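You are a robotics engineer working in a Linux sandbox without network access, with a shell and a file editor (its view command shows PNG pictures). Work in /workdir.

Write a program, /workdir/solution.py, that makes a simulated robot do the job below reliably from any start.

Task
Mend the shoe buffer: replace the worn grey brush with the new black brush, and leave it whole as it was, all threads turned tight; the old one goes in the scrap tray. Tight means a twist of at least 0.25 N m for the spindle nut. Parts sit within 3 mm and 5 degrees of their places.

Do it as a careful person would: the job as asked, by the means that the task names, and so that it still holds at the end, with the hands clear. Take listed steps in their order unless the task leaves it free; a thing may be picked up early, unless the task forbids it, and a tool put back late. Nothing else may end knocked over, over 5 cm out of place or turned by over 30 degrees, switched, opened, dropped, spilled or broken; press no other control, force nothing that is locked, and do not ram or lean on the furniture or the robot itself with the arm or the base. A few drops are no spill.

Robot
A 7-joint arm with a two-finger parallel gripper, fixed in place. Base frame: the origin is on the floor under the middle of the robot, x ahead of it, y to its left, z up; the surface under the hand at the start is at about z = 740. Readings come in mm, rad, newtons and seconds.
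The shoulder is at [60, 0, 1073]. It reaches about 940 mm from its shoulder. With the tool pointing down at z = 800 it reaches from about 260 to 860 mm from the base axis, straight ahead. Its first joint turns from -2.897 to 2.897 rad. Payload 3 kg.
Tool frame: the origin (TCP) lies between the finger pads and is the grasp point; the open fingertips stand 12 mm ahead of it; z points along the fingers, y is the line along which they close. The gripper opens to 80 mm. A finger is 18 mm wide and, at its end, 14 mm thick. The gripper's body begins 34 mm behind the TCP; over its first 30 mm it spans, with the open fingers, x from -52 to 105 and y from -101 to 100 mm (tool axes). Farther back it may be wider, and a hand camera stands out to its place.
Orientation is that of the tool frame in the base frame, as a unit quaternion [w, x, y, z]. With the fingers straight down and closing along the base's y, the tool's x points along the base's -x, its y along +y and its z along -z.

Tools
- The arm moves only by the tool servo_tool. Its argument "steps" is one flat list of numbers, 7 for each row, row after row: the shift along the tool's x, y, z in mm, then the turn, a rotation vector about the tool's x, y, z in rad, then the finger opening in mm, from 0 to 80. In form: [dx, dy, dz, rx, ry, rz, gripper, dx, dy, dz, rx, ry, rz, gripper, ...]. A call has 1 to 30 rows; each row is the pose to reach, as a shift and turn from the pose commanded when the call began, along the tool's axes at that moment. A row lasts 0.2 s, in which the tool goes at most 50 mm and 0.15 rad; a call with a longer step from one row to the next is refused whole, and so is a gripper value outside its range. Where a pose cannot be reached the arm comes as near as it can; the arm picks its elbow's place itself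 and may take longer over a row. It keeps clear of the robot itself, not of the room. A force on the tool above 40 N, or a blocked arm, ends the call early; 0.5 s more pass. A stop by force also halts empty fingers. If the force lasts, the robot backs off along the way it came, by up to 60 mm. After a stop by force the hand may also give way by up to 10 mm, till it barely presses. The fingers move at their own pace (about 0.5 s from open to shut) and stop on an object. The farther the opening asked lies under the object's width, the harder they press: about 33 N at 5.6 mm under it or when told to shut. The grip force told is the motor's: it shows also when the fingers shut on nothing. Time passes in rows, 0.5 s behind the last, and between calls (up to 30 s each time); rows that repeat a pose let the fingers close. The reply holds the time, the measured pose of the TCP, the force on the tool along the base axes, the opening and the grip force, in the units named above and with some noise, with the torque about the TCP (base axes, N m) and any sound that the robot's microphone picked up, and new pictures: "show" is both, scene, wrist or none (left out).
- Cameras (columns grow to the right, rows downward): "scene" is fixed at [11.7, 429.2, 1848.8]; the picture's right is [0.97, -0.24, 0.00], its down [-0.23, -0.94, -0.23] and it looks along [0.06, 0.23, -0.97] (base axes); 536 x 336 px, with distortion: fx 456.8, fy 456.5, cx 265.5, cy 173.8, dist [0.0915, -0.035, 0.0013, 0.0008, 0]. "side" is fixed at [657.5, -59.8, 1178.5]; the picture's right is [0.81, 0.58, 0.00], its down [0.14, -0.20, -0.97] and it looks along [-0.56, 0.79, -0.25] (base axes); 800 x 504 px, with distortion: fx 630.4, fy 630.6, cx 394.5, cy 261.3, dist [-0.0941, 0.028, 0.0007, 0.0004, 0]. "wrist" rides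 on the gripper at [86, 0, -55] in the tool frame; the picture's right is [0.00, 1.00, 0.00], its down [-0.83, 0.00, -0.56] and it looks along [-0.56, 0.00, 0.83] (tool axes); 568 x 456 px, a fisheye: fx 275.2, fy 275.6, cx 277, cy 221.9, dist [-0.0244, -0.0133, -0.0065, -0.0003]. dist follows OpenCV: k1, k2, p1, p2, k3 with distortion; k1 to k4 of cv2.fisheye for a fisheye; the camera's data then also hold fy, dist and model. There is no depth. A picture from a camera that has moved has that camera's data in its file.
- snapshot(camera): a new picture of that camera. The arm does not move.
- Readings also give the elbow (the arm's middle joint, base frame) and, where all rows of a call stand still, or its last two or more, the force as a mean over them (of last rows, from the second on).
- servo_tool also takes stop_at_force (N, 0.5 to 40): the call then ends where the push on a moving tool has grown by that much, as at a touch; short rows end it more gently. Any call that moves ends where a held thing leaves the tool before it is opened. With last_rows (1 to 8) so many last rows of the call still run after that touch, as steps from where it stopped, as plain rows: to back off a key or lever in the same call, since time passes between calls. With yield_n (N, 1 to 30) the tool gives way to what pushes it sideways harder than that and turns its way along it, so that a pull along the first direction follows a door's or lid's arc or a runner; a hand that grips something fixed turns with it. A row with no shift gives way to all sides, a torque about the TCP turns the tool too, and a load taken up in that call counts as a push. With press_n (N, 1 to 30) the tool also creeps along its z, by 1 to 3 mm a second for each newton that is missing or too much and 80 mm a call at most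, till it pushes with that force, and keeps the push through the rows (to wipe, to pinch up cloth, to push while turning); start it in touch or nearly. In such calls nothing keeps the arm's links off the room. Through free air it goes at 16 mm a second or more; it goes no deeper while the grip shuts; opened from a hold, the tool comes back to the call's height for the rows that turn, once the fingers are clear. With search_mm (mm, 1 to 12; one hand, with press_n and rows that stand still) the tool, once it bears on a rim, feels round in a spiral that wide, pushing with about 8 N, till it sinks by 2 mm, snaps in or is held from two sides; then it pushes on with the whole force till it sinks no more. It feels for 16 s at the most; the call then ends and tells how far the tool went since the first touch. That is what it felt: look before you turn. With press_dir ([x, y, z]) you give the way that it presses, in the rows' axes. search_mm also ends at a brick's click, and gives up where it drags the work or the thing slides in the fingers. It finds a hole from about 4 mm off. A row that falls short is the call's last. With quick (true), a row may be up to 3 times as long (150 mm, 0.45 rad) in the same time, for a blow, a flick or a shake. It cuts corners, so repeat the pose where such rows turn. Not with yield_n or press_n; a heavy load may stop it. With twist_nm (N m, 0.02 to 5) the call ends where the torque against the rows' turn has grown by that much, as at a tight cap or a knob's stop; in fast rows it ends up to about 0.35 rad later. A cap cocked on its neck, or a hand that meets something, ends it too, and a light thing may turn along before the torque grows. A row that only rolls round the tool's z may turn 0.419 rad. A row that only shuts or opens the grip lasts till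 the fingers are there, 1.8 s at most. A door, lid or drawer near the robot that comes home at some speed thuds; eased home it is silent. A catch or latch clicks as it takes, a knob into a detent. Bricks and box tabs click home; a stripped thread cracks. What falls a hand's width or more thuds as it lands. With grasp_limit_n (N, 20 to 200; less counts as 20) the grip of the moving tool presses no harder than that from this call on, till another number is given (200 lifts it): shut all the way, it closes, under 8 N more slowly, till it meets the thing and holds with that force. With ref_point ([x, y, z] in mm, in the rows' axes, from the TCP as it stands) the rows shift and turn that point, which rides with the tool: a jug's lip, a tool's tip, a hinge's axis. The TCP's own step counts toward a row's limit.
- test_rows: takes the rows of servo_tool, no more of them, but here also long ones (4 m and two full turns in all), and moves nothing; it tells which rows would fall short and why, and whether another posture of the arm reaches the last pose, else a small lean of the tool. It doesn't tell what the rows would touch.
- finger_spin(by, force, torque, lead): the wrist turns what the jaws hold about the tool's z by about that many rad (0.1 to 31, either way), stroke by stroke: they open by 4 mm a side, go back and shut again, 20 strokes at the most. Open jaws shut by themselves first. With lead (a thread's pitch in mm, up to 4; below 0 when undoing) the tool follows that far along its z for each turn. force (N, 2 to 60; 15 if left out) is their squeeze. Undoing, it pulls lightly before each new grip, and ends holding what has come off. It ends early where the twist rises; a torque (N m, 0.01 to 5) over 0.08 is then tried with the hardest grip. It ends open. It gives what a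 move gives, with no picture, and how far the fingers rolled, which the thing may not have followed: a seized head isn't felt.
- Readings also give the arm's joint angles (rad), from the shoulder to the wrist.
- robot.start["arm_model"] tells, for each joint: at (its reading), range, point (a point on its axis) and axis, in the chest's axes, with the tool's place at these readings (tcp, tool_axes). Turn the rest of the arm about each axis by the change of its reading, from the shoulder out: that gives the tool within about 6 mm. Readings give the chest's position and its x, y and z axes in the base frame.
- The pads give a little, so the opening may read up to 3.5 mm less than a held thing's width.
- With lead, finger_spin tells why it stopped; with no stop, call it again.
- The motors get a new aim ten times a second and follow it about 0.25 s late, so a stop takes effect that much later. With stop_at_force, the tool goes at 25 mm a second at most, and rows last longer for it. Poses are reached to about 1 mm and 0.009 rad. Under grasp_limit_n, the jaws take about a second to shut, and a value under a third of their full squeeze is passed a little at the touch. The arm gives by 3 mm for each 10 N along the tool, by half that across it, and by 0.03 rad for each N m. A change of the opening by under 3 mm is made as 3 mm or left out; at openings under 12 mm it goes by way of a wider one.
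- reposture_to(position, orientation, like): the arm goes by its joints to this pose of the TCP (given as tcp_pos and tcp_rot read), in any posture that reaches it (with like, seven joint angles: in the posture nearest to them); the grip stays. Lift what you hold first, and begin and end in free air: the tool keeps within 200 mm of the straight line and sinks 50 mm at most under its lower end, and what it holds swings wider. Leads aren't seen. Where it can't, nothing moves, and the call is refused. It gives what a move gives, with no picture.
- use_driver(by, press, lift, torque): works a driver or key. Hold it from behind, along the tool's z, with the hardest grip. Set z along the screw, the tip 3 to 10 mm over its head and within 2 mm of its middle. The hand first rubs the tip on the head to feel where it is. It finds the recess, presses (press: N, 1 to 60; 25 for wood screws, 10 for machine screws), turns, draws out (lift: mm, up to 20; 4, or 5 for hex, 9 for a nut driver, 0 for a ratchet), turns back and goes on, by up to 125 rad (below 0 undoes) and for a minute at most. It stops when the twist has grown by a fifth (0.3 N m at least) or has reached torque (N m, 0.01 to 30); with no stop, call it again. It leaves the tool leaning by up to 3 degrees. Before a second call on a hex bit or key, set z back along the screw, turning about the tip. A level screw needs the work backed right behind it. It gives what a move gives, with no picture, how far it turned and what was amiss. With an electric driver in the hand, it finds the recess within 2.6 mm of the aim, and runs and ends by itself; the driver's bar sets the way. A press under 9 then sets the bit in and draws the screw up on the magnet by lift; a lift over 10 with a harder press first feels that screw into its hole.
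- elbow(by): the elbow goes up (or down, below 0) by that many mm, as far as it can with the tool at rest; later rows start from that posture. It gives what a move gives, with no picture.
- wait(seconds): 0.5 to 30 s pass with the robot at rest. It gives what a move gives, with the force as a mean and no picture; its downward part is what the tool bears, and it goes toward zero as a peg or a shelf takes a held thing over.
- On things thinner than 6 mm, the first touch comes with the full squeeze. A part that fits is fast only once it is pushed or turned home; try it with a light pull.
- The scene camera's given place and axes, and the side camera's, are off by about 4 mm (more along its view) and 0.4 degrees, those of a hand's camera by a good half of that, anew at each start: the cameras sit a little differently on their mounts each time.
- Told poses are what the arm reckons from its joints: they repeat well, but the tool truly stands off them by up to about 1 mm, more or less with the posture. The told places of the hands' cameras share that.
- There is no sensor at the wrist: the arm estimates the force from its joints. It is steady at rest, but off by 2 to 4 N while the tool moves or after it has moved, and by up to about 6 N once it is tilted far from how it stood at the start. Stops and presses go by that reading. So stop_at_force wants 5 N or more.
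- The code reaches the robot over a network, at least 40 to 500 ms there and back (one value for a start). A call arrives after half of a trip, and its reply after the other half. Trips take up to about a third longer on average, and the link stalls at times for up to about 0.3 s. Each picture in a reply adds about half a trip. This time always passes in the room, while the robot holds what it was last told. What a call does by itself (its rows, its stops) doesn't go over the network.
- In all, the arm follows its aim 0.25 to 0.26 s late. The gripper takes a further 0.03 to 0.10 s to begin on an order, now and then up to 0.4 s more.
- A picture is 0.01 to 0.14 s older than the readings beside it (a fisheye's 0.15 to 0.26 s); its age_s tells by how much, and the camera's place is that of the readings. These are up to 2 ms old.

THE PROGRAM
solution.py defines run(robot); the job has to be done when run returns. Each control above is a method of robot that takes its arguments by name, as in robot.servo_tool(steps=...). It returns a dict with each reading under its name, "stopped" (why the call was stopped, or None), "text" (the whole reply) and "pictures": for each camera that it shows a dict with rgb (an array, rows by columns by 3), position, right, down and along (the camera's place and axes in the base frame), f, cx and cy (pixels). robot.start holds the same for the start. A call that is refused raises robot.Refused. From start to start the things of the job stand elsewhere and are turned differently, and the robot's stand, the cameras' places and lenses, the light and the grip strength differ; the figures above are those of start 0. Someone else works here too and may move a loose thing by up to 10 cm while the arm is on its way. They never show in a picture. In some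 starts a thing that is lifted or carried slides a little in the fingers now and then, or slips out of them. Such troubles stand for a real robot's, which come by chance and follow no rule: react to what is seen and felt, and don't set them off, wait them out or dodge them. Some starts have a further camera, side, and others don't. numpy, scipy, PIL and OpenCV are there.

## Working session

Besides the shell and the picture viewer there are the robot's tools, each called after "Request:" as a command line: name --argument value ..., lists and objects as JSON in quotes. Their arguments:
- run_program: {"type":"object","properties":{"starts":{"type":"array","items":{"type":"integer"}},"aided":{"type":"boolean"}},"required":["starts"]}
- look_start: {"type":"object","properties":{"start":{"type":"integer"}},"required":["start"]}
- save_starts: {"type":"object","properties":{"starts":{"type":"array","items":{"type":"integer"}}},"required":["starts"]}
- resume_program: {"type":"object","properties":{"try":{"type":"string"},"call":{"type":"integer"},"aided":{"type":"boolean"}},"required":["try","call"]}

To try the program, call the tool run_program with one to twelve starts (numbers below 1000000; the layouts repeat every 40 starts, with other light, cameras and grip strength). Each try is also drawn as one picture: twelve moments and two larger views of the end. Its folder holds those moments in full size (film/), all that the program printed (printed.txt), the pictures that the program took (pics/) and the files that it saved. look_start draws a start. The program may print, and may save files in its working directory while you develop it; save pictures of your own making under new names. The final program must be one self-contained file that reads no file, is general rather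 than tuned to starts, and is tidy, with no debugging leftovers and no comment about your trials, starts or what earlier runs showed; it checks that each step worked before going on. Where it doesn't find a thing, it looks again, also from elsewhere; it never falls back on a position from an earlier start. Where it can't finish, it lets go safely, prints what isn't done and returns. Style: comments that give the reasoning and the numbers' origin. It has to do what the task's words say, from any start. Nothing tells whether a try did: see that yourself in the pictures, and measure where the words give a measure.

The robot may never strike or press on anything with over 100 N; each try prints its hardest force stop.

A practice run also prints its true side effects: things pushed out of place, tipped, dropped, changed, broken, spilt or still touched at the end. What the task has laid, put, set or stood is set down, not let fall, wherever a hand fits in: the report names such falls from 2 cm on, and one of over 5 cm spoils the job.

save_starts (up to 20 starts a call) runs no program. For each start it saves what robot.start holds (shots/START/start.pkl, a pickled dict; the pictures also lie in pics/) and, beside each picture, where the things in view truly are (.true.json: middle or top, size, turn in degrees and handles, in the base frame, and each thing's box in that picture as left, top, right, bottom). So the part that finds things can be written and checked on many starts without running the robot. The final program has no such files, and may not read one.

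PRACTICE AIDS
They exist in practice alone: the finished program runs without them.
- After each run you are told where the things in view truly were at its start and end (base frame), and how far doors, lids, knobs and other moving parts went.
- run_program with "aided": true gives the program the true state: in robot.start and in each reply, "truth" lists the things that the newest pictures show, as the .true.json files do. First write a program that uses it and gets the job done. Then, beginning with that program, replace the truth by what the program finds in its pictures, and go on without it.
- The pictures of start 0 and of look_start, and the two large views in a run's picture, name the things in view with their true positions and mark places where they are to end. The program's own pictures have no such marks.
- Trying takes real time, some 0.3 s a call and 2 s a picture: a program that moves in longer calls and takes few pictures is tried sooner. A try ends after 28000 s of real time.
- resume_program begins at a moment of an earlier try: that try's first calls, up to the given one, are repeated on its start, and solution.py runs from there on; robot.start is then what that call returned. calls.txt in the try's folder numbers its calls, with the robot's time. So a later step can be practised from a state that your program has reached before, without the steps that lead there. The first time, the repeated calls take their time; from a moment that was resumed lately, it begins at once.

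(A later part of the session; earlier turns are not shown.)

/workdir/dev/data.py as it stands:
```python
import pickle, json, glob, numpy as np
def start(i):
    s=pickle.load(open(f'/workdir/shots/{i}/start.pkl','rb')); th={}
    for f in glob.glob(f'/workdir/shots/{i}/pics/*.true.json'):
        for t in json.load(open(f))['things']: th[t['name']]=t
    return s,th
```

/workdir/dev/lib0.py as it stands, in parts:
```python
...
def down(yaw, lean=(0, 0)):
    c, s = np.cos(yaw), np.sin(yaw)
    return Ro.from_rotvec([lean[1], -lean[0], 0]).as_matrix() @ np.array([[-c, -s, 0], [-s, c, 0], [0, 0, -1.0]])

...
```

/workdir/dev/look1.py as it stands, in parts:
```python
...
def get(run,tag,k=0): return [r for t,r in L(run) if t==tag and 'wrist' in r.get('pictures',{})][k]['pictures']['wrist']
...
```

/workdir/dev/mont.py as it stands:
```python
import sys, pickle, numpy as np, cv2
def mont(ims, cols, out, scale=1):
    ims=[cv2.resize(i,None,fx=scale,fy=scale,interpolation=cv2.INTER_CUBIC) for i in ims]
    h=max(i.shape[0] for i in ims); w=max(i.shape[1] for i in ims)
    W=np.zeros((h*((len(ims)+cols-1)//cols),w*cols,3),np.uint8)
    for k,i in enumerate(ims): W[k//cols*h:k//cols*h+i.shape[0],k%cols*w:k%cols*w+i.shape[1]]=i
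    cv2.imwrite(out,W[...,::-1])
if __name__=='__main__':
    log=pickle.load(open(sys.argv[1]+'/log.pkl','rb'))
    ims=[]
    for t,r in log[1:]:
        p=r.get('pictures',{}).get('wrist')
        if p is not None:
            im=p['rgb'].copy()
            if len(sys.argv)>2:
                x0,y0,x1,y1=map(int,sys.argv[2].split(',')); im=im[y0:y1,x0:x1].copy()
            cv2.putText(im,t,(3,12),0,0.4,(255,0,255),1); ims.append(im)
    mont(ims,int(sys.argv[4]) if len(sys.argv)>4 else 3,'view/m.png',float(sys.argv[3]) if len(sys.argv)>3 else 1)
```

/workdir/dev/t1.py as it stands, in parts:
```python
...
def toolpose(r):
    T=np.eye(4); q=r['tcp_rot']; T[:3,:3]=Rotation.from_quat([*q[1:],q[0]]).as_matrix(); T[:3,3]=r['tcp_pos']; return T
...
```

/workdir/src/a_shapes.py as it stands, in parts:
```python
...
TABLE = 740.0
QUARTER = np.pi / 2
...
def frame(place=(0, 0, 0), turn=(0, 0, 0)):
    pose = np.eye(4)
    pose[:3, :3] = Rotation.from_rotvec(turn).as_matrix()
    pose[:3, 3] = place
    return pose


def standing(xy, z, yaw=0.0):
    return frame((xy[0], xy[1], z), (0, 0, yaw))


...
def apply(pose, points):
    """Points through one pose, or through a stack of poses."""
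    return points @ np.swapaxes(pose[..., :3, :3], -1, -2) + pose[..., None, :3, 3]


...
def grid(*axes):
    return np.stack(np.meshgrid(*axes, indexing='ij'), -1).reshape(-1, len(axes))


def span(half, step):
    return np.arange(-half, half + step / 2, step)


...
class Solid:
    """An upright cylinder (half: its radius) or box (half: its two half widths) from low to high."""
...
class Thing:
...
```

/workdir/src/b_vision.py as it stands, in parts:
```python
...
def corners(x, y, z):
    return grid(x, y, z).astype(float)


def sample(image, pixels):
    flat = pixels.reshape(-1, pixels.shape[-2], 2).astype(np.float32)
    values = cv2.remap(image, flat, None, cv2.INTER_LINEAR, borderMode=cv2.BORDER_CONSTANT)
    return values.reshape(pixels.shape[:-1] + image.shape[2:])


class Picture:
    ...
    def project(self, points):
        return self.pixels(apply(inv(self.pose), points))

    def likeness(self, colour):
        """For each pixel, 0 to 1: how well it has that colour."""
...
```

View /workdir/view/m.png

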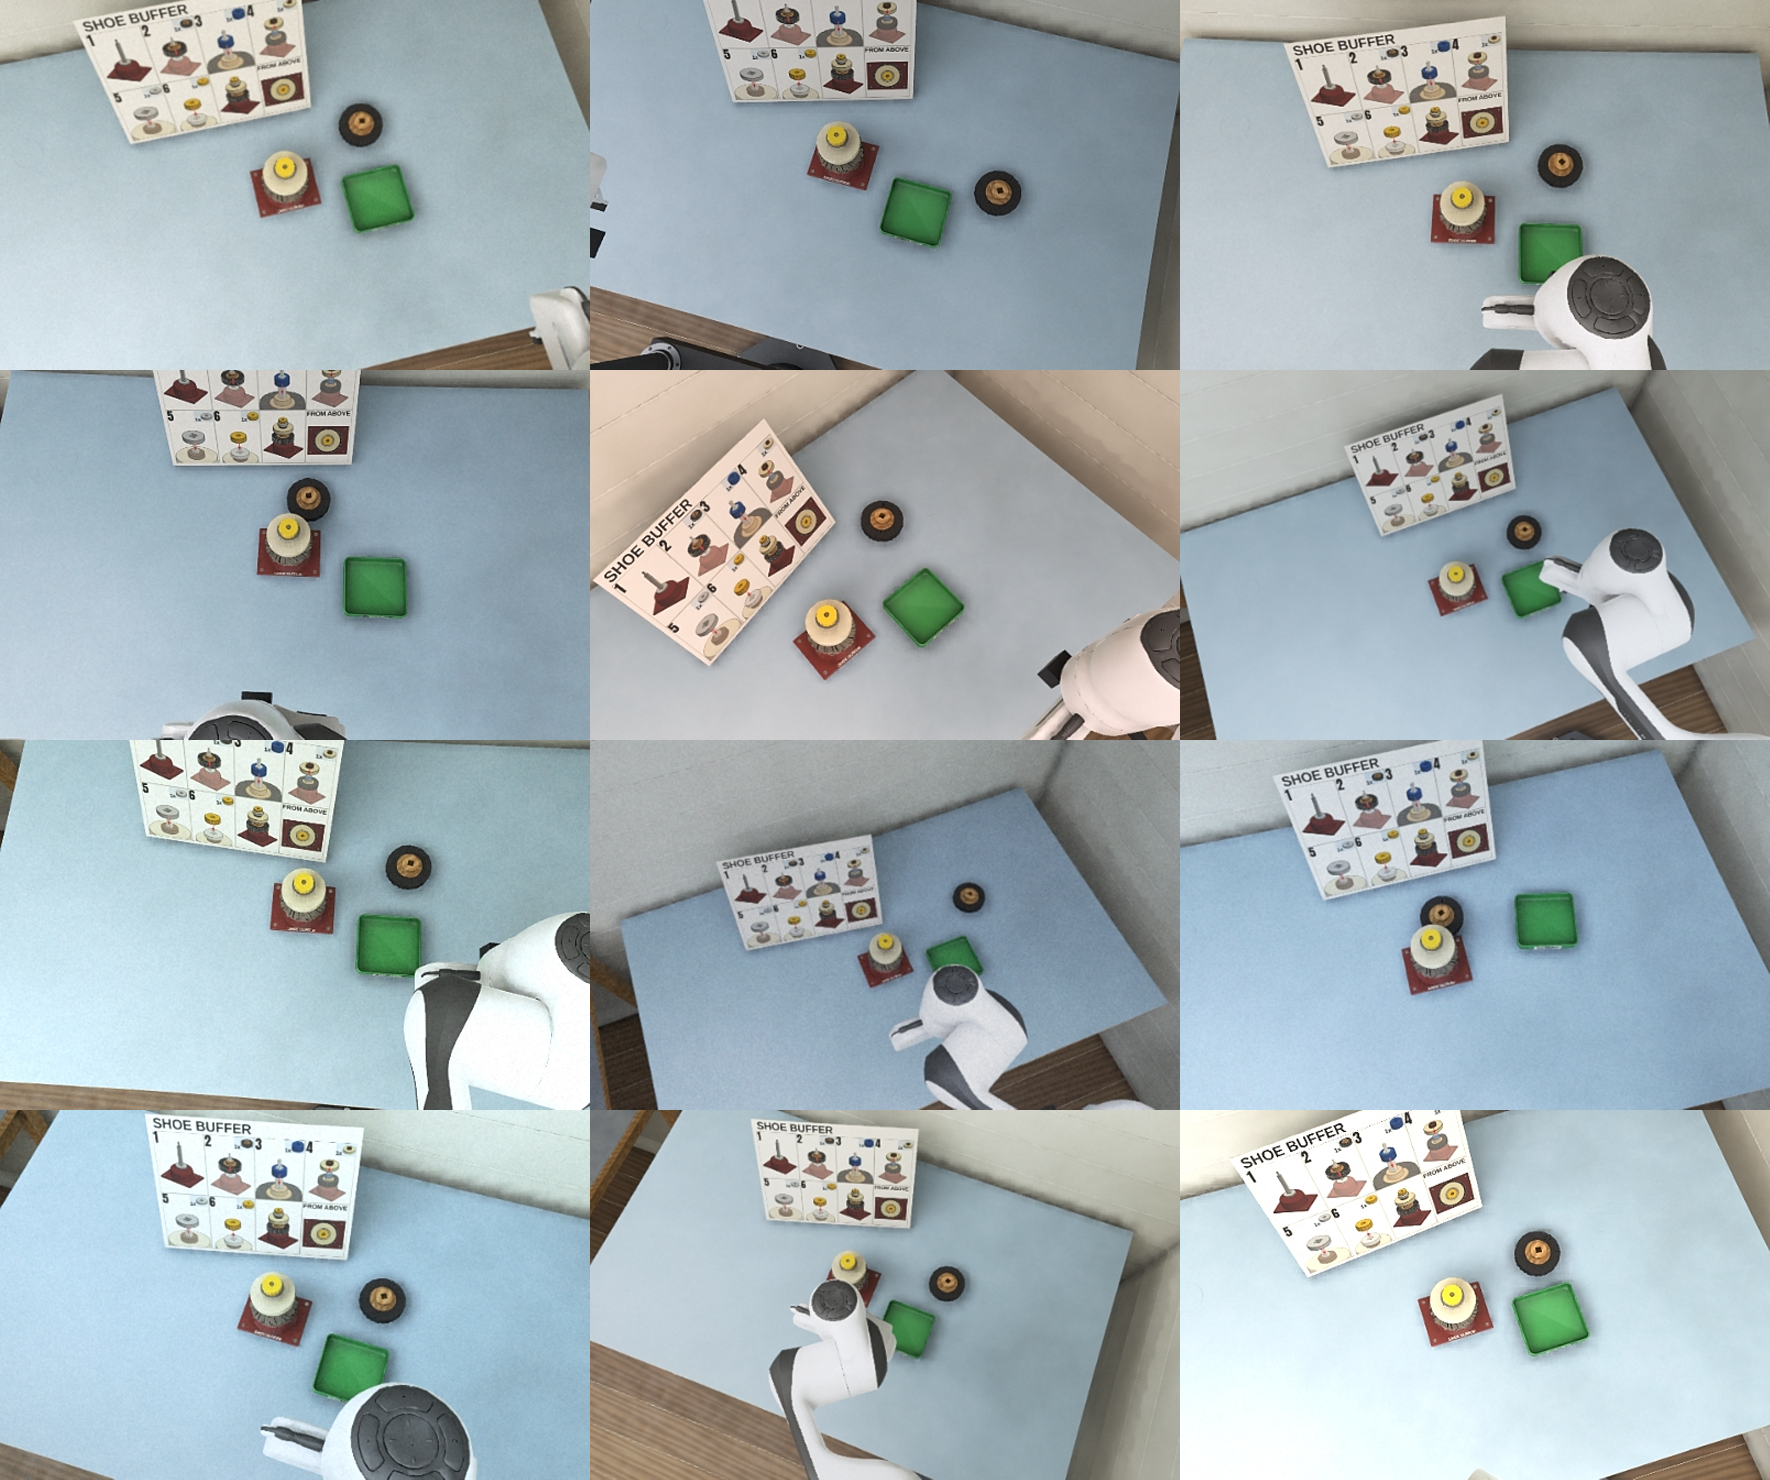

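View /workdir/view/m2.png

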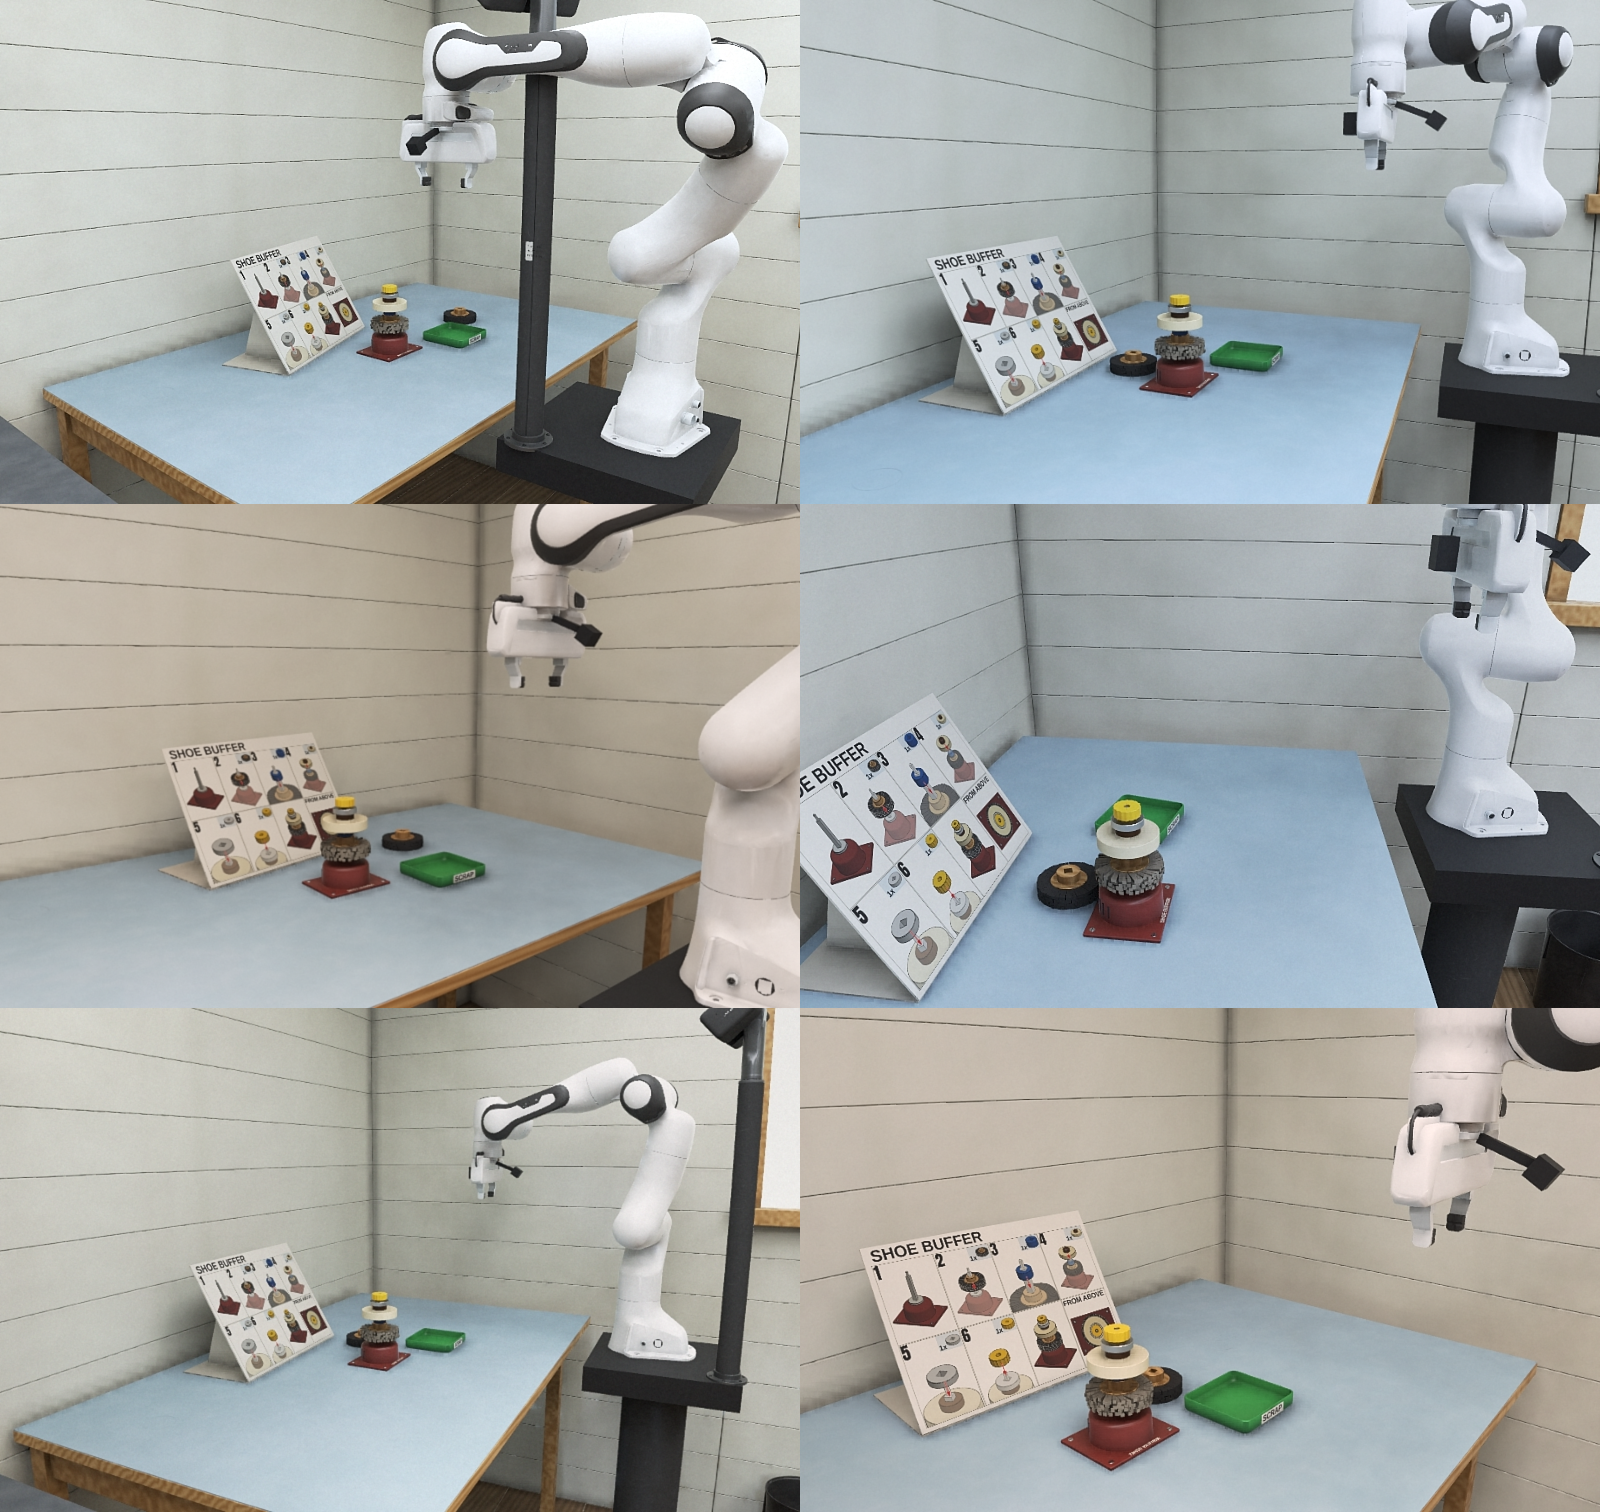

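```bash
cd /workdir; cat > dev/t4.py <<'EOF'
import sys,pickle,time; sys.path.insert(0,'dev')
exec(open('dev/t1.py').read().split("if __name__")[0])
from data import start
from scipy.optimize import least_squares
for k,uv in ((3,(527,440)),(5,(725,372))):
    s,th=start(k); p=Picture(s['pictures']['side'])
    r=least_squares(lambda x:(p.project(np.array([[*x,745.]]))-uv).ravel(),[0,200]); print(k,r.x,s['pictures']['scene']['position'],th['spindle nut']['centre'])
ims=[]
for k in range(40):
    s,th=start(k); p=Picture(s['pictures']['side']); im=s['pictures']['side']['rgb'].copy()
    print(k,np.round(s['pictures']['scene']['position']),np.round(s['tcp_pos']),np.round(s['joint angles'],1),th['spindle nut']['centre'][:2],th['spindle nut']['yaw'])
    ims.append(im)
mont(ims,6,'view/m.png',0.4)
EOF
python dev/t4.py
```

```text
3 [-168.43  167.61] [ 257.5  384.2 1844.5] [70.0, 690.0, 905.0]
5 [-164.51  158.07] [ 399.4  -13.6 1845.9] [640.0, 380.0, 905.0]
0 [  12.  429. 1849.] [ 305.  282. 1195.] [ 0.8 -0.6  0.1  2.3  0.   1.4  0.8] [70.0, 690.0] 0.0
1 [ 370.  144. 1788.] [ 374.  -88. 1175.] [-0.1 -0.8 -0.1  2.5 -0.1  1.4 -0.2] [640.0, 230.0] -90.0
2 [ 306. -109. 2170.] [ 214. -460. 1131.] [-1.2 -0.2 -0.   2.2 -0.   1.2 -1.2] [651.0, -325.0] -135.0
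3 [ 258.  384. 1844.] [-141.  376. 1202.] [ 0.9 -0.7  0.8  2.1  0.5  1.5  1.6] [70.0, 690.0] 0.0
4 [ 469.  -38. 1792.] [ 394.  -36. 1176.] [-0.  -0.7 -0.1  2.5 -0.   1.4 -0.1] [740.0, 280.0] -90.0
5 [ 399.  -14. 1846.] [ 525. -107. 1138.] [-0.2 -0.3 -0.   2.2 -0.   1.2 -0.2] [640.0, 380.0] -90.0
6 [ 403.  -68. 1736.] [ 474.  253. 1098.] [ 0.5 -0.2  0.   2.2  0.   1.1  0.5] [640.0, 230.0] -90.0
7 [ 240.  296. 2095.] [ 518.    3. 1100.] [ 0.  -0.3 -0.   2.3 -0.   1.1  0. ] [740.0, 280.0] -90.0
8 [ 461.  154. 1823.] [ 507.   39. 1114.] [ 0.1 -0.3  0.   2.3  0.   1.2  0.1] [740.0, 180.0] -90.0
9 [ 369.  198. 1813.] [ 383.  297. 1169.] [ 0.7 -0.4  0.   2.2  0.   1.3  0.7] [740.0, 280.0] -90.0
10 [ 471.  197. 1811.] [ 466.  276. 1147.] [ 0.6 -0.2  0.   2.1  0.   1.2  0.6] [690.0, 230.0] -90.0
11 [ 447.  189. 1796.] [ 423.  280. 1179.] [ 0.6 -0.3  0.   2.1  0.   1.3  0.6] [740.0, 180.0] -90.0
12 [ 324.  356. 1805.] [ 278.  398. 1167.] [ 1.  -0.3  0.   2.2  0.   1.3  1.1] [640.0, 380.0] -90.0
13 [ 457.  293. 1808.] [ 378.   57. 1146.] [ 0.2 -0.8 -0.   2.6 -0.   1.3  0.2] [740.0, 180.0] -90.0
14 [ 335.    6. 1809.] [ 318. -205. 1133.] [-0.3 -0.8 -0.3  2.6 -0.2  1.3 -0.5] [690.0, 180.0] -90.0
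15 [ 542. -170. 1816.] [ 500.  -34. 1172.] [-0.  -0.4 -0.   2.2 -0.   1.3 -0.1] [686.0, -361.0] -135.0
16 [  39.  519. 1853.] [ -95.  483. 1146.] [ 1.  -0.2  0.8  2.1  0.2  1.3  1.7] [20.0, 740.0] 0.0
17 [ 495.  154. 1878.] [ 529. -121. 1144.] [-0.1 -0.2 -0.1  2.1 -0.   1.2 -0.2] [640.0, 280.0] -90.0
18 [ 100.  484. 2117.] [ 387.  365. 1188.] [ 0.8 -0.2  0.   2.   0.   1.3  0.8] [396.0, 651.0] -45.0
19 [  65.  354. 1736.] [ 104.  381. 1121.] [ 1.3 -0.6  0.1  2.5  0.1  1.2  1.4] [70.0, 690.0] 0.0
20 [ 360.  170. 1827.] [ 471.  -81. 1107.] [-0.2 -0.4 -0.   2.4 -0.   1.2 -0.2] [690.0, 180.0] -90.0
21 [ 489.  121. 1767.] [ 497.  -90. 1108.] [-0.2 -0.3 -0.   2.3 -0.   1.1 -0.2] [790.0, 180.0] -90.0
22 [ 468.  226. 1883.] [ 376. -243. 1184.] [-0.5 -0.5 -0.1  2.3 -0.1  1.4 -0.6] [690.0, 230.0] -90.0
23 [ 252.  676. 1643.] [ 527.    9. 1196.] [ 0.  -0.3  0.   2.1  0.   1.4  0. ] [690.0, 280.0] -90.0
24 [ 291.  374. 1758.] [ 404.   -3. 1116.] [ 0.  -0.7 -0.   2.6 -0.   1.2 -0. ] [690.0, 330.0] -90.0
25 [ 443. -183. 1763.] [ 312. -300. 1120.] [-0.5 -0.6 -0.3  2.4 -0.2  1.2 -0.7] [650.0, -325.0] -135.0
26 [ 595.  189. 1835.] [ 389.  130. 1100.] [ 0.4 -0.6  0.   2.6  0.   1.2  0.4] [790.0, 230.0] -90.0
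27 [ 538.   42. 1831.] [ 405.  -25. 1175.] [-0.  -0.7 -0.   2.4 -0.   1.4 -0. ] [721.0, -255.0] -135.0
28 [ 326.  888. 1787.] [ 234.  508. 1147.] [ 1.2 -0.1  0.   2.   0.   1.3  1.2] [361.0, 686.0] -45.0
29 [ 193.  343. 2148.] [ 380.  146. 1134.] [ 0.4 -0.7  0.   2.5  0.   1.3  0.4] [690.0, 130.0] -90.0
30 [ 340.  408. 1834.] [ 139.  494. 1153.] [ 1.3 -0.2  0.1  2.1  0.   1.3  1.4] [467.0, 580.0] -45.0
31 [ 283.  360. 2179.] [ 348.  272. 1130.] [ 0.7 -0.5  0.   2.4  0.   1.2  0.7] [740.0, 380.0] -90.0
32 [ 290.  388. 1826.] [ 233.  405. 1190.] [ 1.2 -0.4 -0.1  2.2 -0.   1.4  1.2] [640.0, 380.0] -90.0
33 [ 344.  175. 1779.] [ 391.  122. 1191.] [ 0.3 -0.7  0.1  2.4  0.   1.4  0.3] [690.0, 330.0] -90.0
34 [ 401.  255. 1833.] [ 382.  205. 1124.] [ 0.6 -0.6  0.   2.5  0.   1.2  0.6] [640.0, 380.0] -90.0
35 [ 520.  118. 1823.] [ 402.  187. 1165.] [ 0.4 -0.5  0.1  2.4  0.   1.3  0.5] [790.0, 230.0] -90.0
36 [ 245.  142. 2110.] [ 420.  279. 1101.] [ 0.6 -0.3  0.   2.3  0.   1.1  0.7] [640.0, 380.0] -90.0
37 [ 530.   62. 1858.] [ 452.  161. 1134.] [ 0.4 -0.4  0.   2.3  0.   1.2  0.4] [757.0, -290.0] -135.0
38 [ 403.  174. 1792.] [ 452. -192. 1146.] [-0.3 -0.4 -0.1  2.3 -0.1  1.2 -0.4] [690.0, 230.0] -90.0
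39 [ 391.  202. 1812.] [ 294.  386. 1142.] [ 1.  -0.3  0.   2.2  0.   1.2  1. ] [690.0, 380.0] -90.0
```

View /workdir/view/m.png

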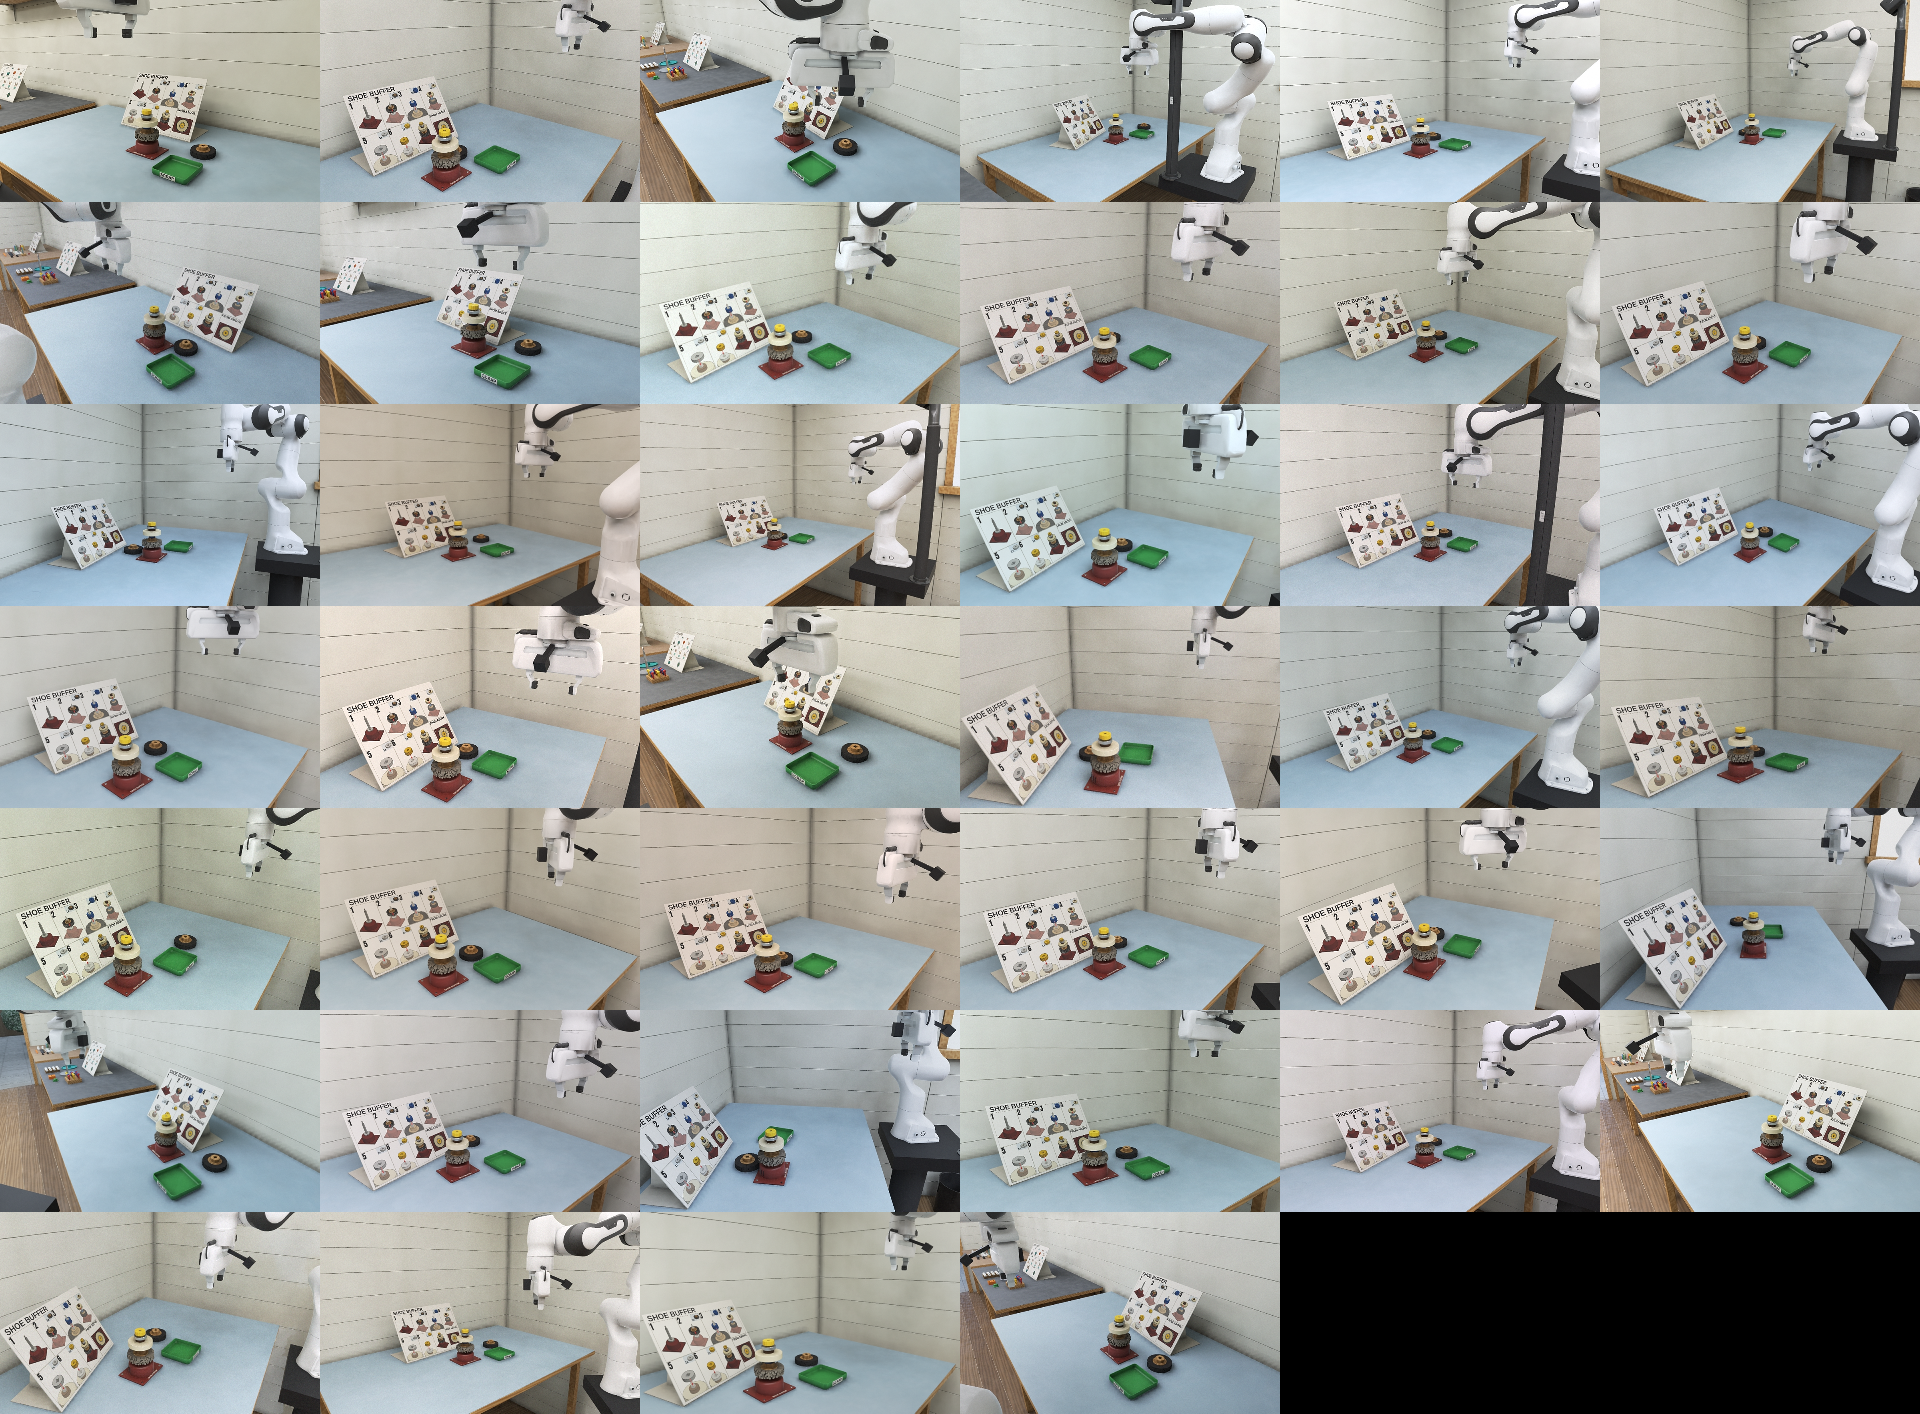

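```bash
cd /workdir; cat > src/c_things.py <<'EOF'
def sightings(picture, thing, centre, half, count=3):
    """Places on the table within half of centre that have the thing's colours: (score 0 to 1, xy), best first."""
    step = 3.0
    rim = span(step * np.ceil(max(ring[2] for ring in thing.rings) / step), step)
    radius = np.hypot(rim[:, None], rim)
    offsets = span(half + rim[-1], step)
    cells = centre + grid(offsets, offsets).reshape(len(offsets), -1, 2)
    score = 1.0
    for colour, inner, outer, height in thing.rings:
        ring = ((radius >= inner) & (radius <= outer)).astype(np.float32)
        pixels = picture.project(np.dstack([cells, np.full(cells.shape[:2], TABLE + height)]))
        alike, seen = (cv2.filter2D(sample(layer, pixels), -1, ring / ring.sum())
                       for layer in (picture.likeness(colour), picture.usable))
        score = score * np.maximum(alike, 0) / np.maximum(seen, 0.6)
    score = score ** (1 / len(thing.rings)) * (np.abs(cells - centre).max(-1) <= half)
    found = []
    for _ in range(count):
        peak = np.unravel_index(score.argmax(), score.shape)
        found.append((score[peak], cells[peak]))
        score[norm(cells - cells[peak], axis=-1) < 40] = 0
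    return found


# ---------------------------------------------------------------- the things
# Sizes were measured in wrist pictures. Rim sizes are those of the edge that shows, so they lie
# about 0.3 mm inside the rounded rims of the parts.

SQUARE_HOLE = (6.35, 6.35)      # on a spindle of 12 mm: room for about 3 degrees either way
STUD_TOP = TABLE + 172
TILT = np.pi / 4


def make_buffer():
    """The buffer as it stands whole."""
    solids = (Solid((69.6, 54.7), 0, 5, 't'), Solid((47,), 5, 50), Solid((50,), 62, 86),
              Solid((43.8,), 116.2, 133.5, 'tb'), Solid((18,), 134, 146), Solid((22.7,), 146, 156),
              Solid((18.3,), 156, 173.7, 't'))
    rings = (('yellow', 6, 16, 170), ('cream', 29, 41, 132), ('red', 48, 62, 5))
    return Thing('buffer', solids, rings, hole=(4.45,))


def make_brush(name, colour):
    solids = (Solid((50,), 0, 24), Solid((28,), 24, 25, 't'), Solid((17.8,), 25, 38, 't'))
    return Thing(name, solids, (('orange', 10, 25, 29), (colour, 34, 45, 22)), SQUARE_HOLE,
                 seat=TABLE + 62, tilt=TILT, grip_height=40.0, width=35.2)


def make_stack():
    """The parts above the brush, from the top down.

    An upright hand's body meets the stud 34 mm above the grasp point, so the spacer, like the brush, needs
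    a leaning hand. The grip heights leave the pads' lowest point 1.5 mm above the face under them.
    """
    return (Thing('spindle nut', (Solid((18.3,), 0.3, 17.7, 'tb'),),
                  (('yellow', 6, 16, 10), ('table', 32, 42, 0)), (4.45,), TABLE + 156, 0.0, 14.0, 36.4),
            Thing('clamp plate', (Solid((22.8,), 0.3, 9.7, 'tb'),),
                  (('steel', 10, 20, 10), ('table', 32, 42, 0)), SQUARE_HOLE, TABLE + 146, 0.0, 13.5, 44.7),
            Thing('polishing disc', (Solid((43.8,), 0.2, 17.5, 'tb'), Solid((17.8,), 18, 29.8, 'tb')),
                  (('brown', 0, 16, 26), ('cream', 27, 41, 16)), SQUARE_HOLE, TABLE + 116, 0.0, 31.5, 34.7),
            Thing('spindle spacer', (Solid((15.8,), 0.2, 15.8, 'tb'),),
                  (('blue', 8, 15, 11), ('table', 28, 36, 0)), SQUARE_HOLE, TABLE + 100, TILT, 16.5, 30.9))


def make_tray():
    return Thing('scrap tray', (Solid((67.3, 64.8), 0, 24, 't'),),
                 (('green', 50, 62, 12), ('table', 98, 112, 0)))


def find_leaflet(pictures, buffer_xy, ahead):
    """The leaflet that stands behind the buffer, as a box whose top is its leaning face (414 x 302 mm)."""
    face = frame(turn=(np.radians(60), 0, 0)) @ frame((0, 151, 0))
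    # Its lower half is not table; the bands before its foot and beside its lower edges are.
    across, up = np.linspace(-197, 197, 12), np.linspace(-141, -40, 4)
    inside = np.r_[corners(across, (-141, -100), [0]), corners((-197, 197), up, [0])]
    outside = np.r_[corners(across, (-161, -175), [0]), corners((-217, 217), up, [0])]
    tables = [picture.likeness('table') for picture in pictures]
    pose = standing(buffer_xy, TABLE, ahead - QUARTER) @ frame((0, 170, 0))
    for steps in (grid(span(400, 20), span(140, 10), span(0.9, 0.075)),
                  grid(span(20, 4), span(12, 3), span(0.075, 0.015))):
        poses = np.tile(np.eye(4), (len(steps), 1, 1))
        poses[:, :2, 3] = steps[:, :2]
        poses[:, :3, :3] = Rotation.from_euler('z', steps[:, 2:]).as_matrix()
        poses = pose @ poses
        merit = 0
        for picture, table in zip(pictures, tables):
            one, other = (picture.project(apply(poses @ face, points)) for points in (inside, outside))
            merit = merit + ((sample(picture.usable, one) - sample(table, one)) * sample(table, other)).mean(1)
        pose = poses[merit.argmax()]
    leaflet = Thing('leaflet', (Solid((207, 151), -150, 0),), pose=pose @ face)
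    return leaflet, merit.max() / len(pictures)


EOF
cat > dev/base.py <<'EOF'
import sys,pickle,time,glob; sys.path.insert(0,'/workdir/dev')
exec(''.join(open(f).read() for f in sorted(glob.glob('/workdir/src/[a-e]_*.py'))))
exec(open('/workdir/dev/t1.py').read().split("if __name__")[0].split('\n',2)[2])
from data import start
def load(k,run='012'):
    log=pickle.load(open(f'runs/{run}_start{k}/log.pkl','rb')); T={t['name']:t for t in log[0][1]['truth']}
    return log,T
def views(log,mount=np.eye(4)): return [Picture(r['pictures']['wrist'],mount,toolpose(r),r['gripper_width']) for t,r in log if t=='v']
EOF
cat > dev/t5.py <<'EOF'
exec(open('dev/base.py').read())
ims=[]
for k in range(40):
    s,th=start(k); p=Picture(s['pictures']['scene']); t0=time.time(); line=f'{k:2d} '
    for thing,name in ((make_buffer(),'spindle nut'),(make_brush('','black'),'black brush'),(make_tray(),'scrap')):
        f=sightings(p,thing,np.array([300,100.]),800); t=th.get(name); c=np.array((t.get('centre') or t['top'])[:2]) if t else np.zeros(2)
        line+='| %.2f %.2f err %4.0f '%(f[0][0],f[1][0],norm(f[0][1]-c))
    t1=time.time(); b=np.array(th['spindle nut']['centre'][:2]); lf,m=find_leaflet([p],b,np.arctan2(b[1],b[0]-60))
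    foot=inv(standing(b,740,np.radians(th['spindle nut']['yaw'])))@lf.pose@frame((0,-151,0))
    print(line,'card %.2f'%m,foot[:2,3].round(),np.degrees(np.arctan2(foot[1,0],foot[0,0])).round(),'%.1f %.1f'%(t1-t0,time.time()-t1))
    im=s['pictures']['scene']['rgb'].copy(); cv2.polylines(im,[p.project(apply(lf.pose,np.array([[-207,-151,0],[207,-151,0],[207,151,0],[-207,151,0.]]))).round().astype(np.int32)],True,(255,0,255),2); ims.append(im)
mont(ims,6,'view/m.png',0.55)
EOF
python dev/t5.py
```

```text
 0 | 0.73 0.12 err   17 | 1.00 0.37 err   12 | 1.00 0.70 err   12  card 1.00 [-117.  189.] -2.0 0.8 0.3
 1 | 0.73 0.14 err   13 | 1.00 0.24 err   10 | 1.00 0.70 err   14  card 1.00 [ 41. 190.] 0.0 0.7 0.2
 2 | 0.74 0.14 err   17 | 1.00 0.56 err   21 | 1.00 0.70 err   16  card 1.00 [-124.   99.] -3.0 0.7 0.3
 3 | 0.74 0.15 err    9 | 1.00 0.24 err    9 | 1.00 0.70 err   11  card 1.00 [-79. 124.] 15.0 0.7 0.2
 4 | 0.70 0.20 err    8 | 1.00 0.24 err    9 | 1.00 0.70 err    8  card 0.92 [-95. 180.] 3.0 0.6 0.2
 5 | 0.69 0.20 err    3 | 1.00 0.24 err    4 | 0.96 0.66 err   10  card 0.92 [-74. 201.] 5.0 0.6 0.3
 6 | 0.71 0.15 err    7 | 1.00 0.24 err    4 | 1.00 0.70 err    8  card 1.00 [ 57. 193.] 4.0 0.7 0.2
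 7 | 0.72 0.15 err    8 | 1.00 0.26 err    9 | 0.93 0.65 err    9  card 0.81 [-146.   94.] -5.0 0.7 0.2
 8 | 0.74 0.14 err    2 | 1.00 0.24 err    5 | 0.74 0.65 err   12  card 1.00 [-106.  151.] 10.0 0.7 0.3
 9 | 0.73 0.16 err    8 | 1.00 0.27 err    7 | 1.00 0.70 err    8  card 1.00 [-102.  186.] 3.0 0.7 0.2
10 | 0.73 0.13 err    3 | 1.00 0.24 err    4 | 1.00 0.70 err    4  card 1.00 [-71. 213.] 4.0 0.7 0.3
11 | 0.74 0.14 err    6 | 1.00 0.25 err    6 | 1.00 0.71 err   10  card 1.00 [-87. 203.] 3.0 0.7 0.2
12 | 0.76 0.16 err    4 | 1.00 0.27 err    3 | 1.00 0.71 err    9  card 1.00 [-70. 211.] 3.0 0.6 0.2
13 | 0.75 0.19 err    3 | 1.00 0.28 err    1 | 1.00 0.71 err    4  card 1.00 [-30. 174.] 11.0 0.7 0.3
14 | 0.74 0.17 err    9 | 1.00 0.44 err    4 | 0.99 0.70 err    4  card 1.00 [ 30. 182.] -4.0 0.7 0.2
15 | 0.73 0.13 err    6 | 1.00 0.39 err    5 | 0.98 0.69 err    8  card 1.00 [-70. 201.] 6.0 0.7 0.3
16 | 0.72 0.11 err    1 | 1.00 0.24 err    3 | 1.00 0.70 err    4  card 1.00 [-109.  164.] 1.0 0.7 0.2
17 | 0.70 0.12 err    4 | 1.00 0.22 err    6 | 1.00 0.70 err    3  card 1.00 [-105.  183.] 2.0 0.7 0.3
18 | 0.73 0.12 err    8 | 1.00 0.34 err   10 | 0.85 0.64 err   14  card 1.00 [ 54. 234.] 1.0 0.7 0.2
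19 | 0.73 0.13 err    6 | 1.00 0.46 err    8 | 0.92 0.67 err   12  card 1.00 [ 54. 159.] 1.0 0.7 0.2
20 | 0.74 0.16 err   15 | 1.00 0.47 err   14 | 0.96 0.66 err   16  card 0.99 [-157.  142.] -4.0 0.8 0.3
21 | 0.73 0.14 err    6 | 1.00 0.23 err    3 | 1.00 0.71 err    9  card 1.00 [ 20. 215.] 4.0 0.7 0.2
22 | 0.74 0.13 err    6 | 1.00 0.55 err    5 | 1.00 0.70 err   11  card 1.00 [-92. 121.] 5.0 0.7 0.3
23 | 0.71 0.28 err    4 | 0.98 0.56 err    7 | 1.00 0.72 err    6  card 0.92 [-121.  118.] 12.0 0.7 0.2
24 | 0.74 0.22 err    7 | 1.00 0.59 err    9 | 1.00 0.71 err   10  card 0.97 [-11. 134.] 2.0 0.7 0.2
25 | 0.74 0.13 err    6 | 1.00 0.24 err    6 | 0.97 0.69 err    8  card 1.00 [ 31. 192.] 6.0 0.7 0.3
26 | 0.74 0.13 err    7 | 1.00 0.22 err    4 | 0.99 0.69 err   14  card 1.00 [ 12. 215.] -2.0 0.7 0.2
27 | 0.76 0.14 err    4 | 1.00 0.26 err    8 | 1.00 0.70 err    8  card 1.00 [-134.  105.] 3.0 0.7 0.3
28 | 0.72 0.10 err    4 | 1.00 0.54 err    6 | 0.99 0.71 err   14  card 0.76 [264. 437.] -1.0 0.7 0.2
29 | 0.73 0.12 err   10 | 0.99 0.65 err    8 | 0.69 0.63 err   17  card 0.99 [-166.  170.] -10.0 0.7 0.2
30 | 0.75 0.18 err    4 | 1.00 0.25 err    5 | 1.00 0.71 err    6  card 0.97 [-139.   97.] -0.0 0.7 0.3
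31 | 0.72 0.12 err    5 | 1.00 0.25 err    8 | 1.00 0.70 err    4  card 1.00 [-116.  116.] 13.0 0.7 0.2
32 | 0.75 0.15 err    6 | 0.88 0.25 err    7 | 1.00 0.72 err    4  card 1.00 [-22. 216.] 1.0 0.7 0.3
33 | 0.71 0.15 err   15 | 1.00 0.24 err   13 | 0.84 0.61 err   22  card 1.00 [-81. 144.] 13.0 0.7 0.2
34 | 0.74 0.14 err   12 | 1.00 0.26 err   13 | 1.00 0.70 err   15  card 0.99 [-95. 188.] 15.0 0.7 0.3
35 | 0.73 0.14 err    8 | 1.00 0.24 err    6 | 1.00 0.70 err   10  card 1.00 [-17. 231.] -1.0 0.7 0.2
36 | 0.60 0.14 err   13 | 1.00 0.25 err   14 | 0.78 0.66 err   11  card 0.97 [-121.  152.] 18.0 0.7 0.2
37 | 0.73 0.15 err   14 | 1.00 0.53 err   15 | 1.00 0.71 err   20  card 1.00 [-58. 183.] 4.0 0.7 0.3
38 | 0.75 0.14 err    1 | 1.00 0.25 err    2 | 1.00 0.71 err    5  card 1.00 [-54. 158.] 18.0 0.7 0.2
39 | 0.74 0.15 err    3 | 1.00 0.24 err    4 | 0.99 0.70 err    8  card 0.97 [-55. 178.] -3.0 0.7 0.3
```

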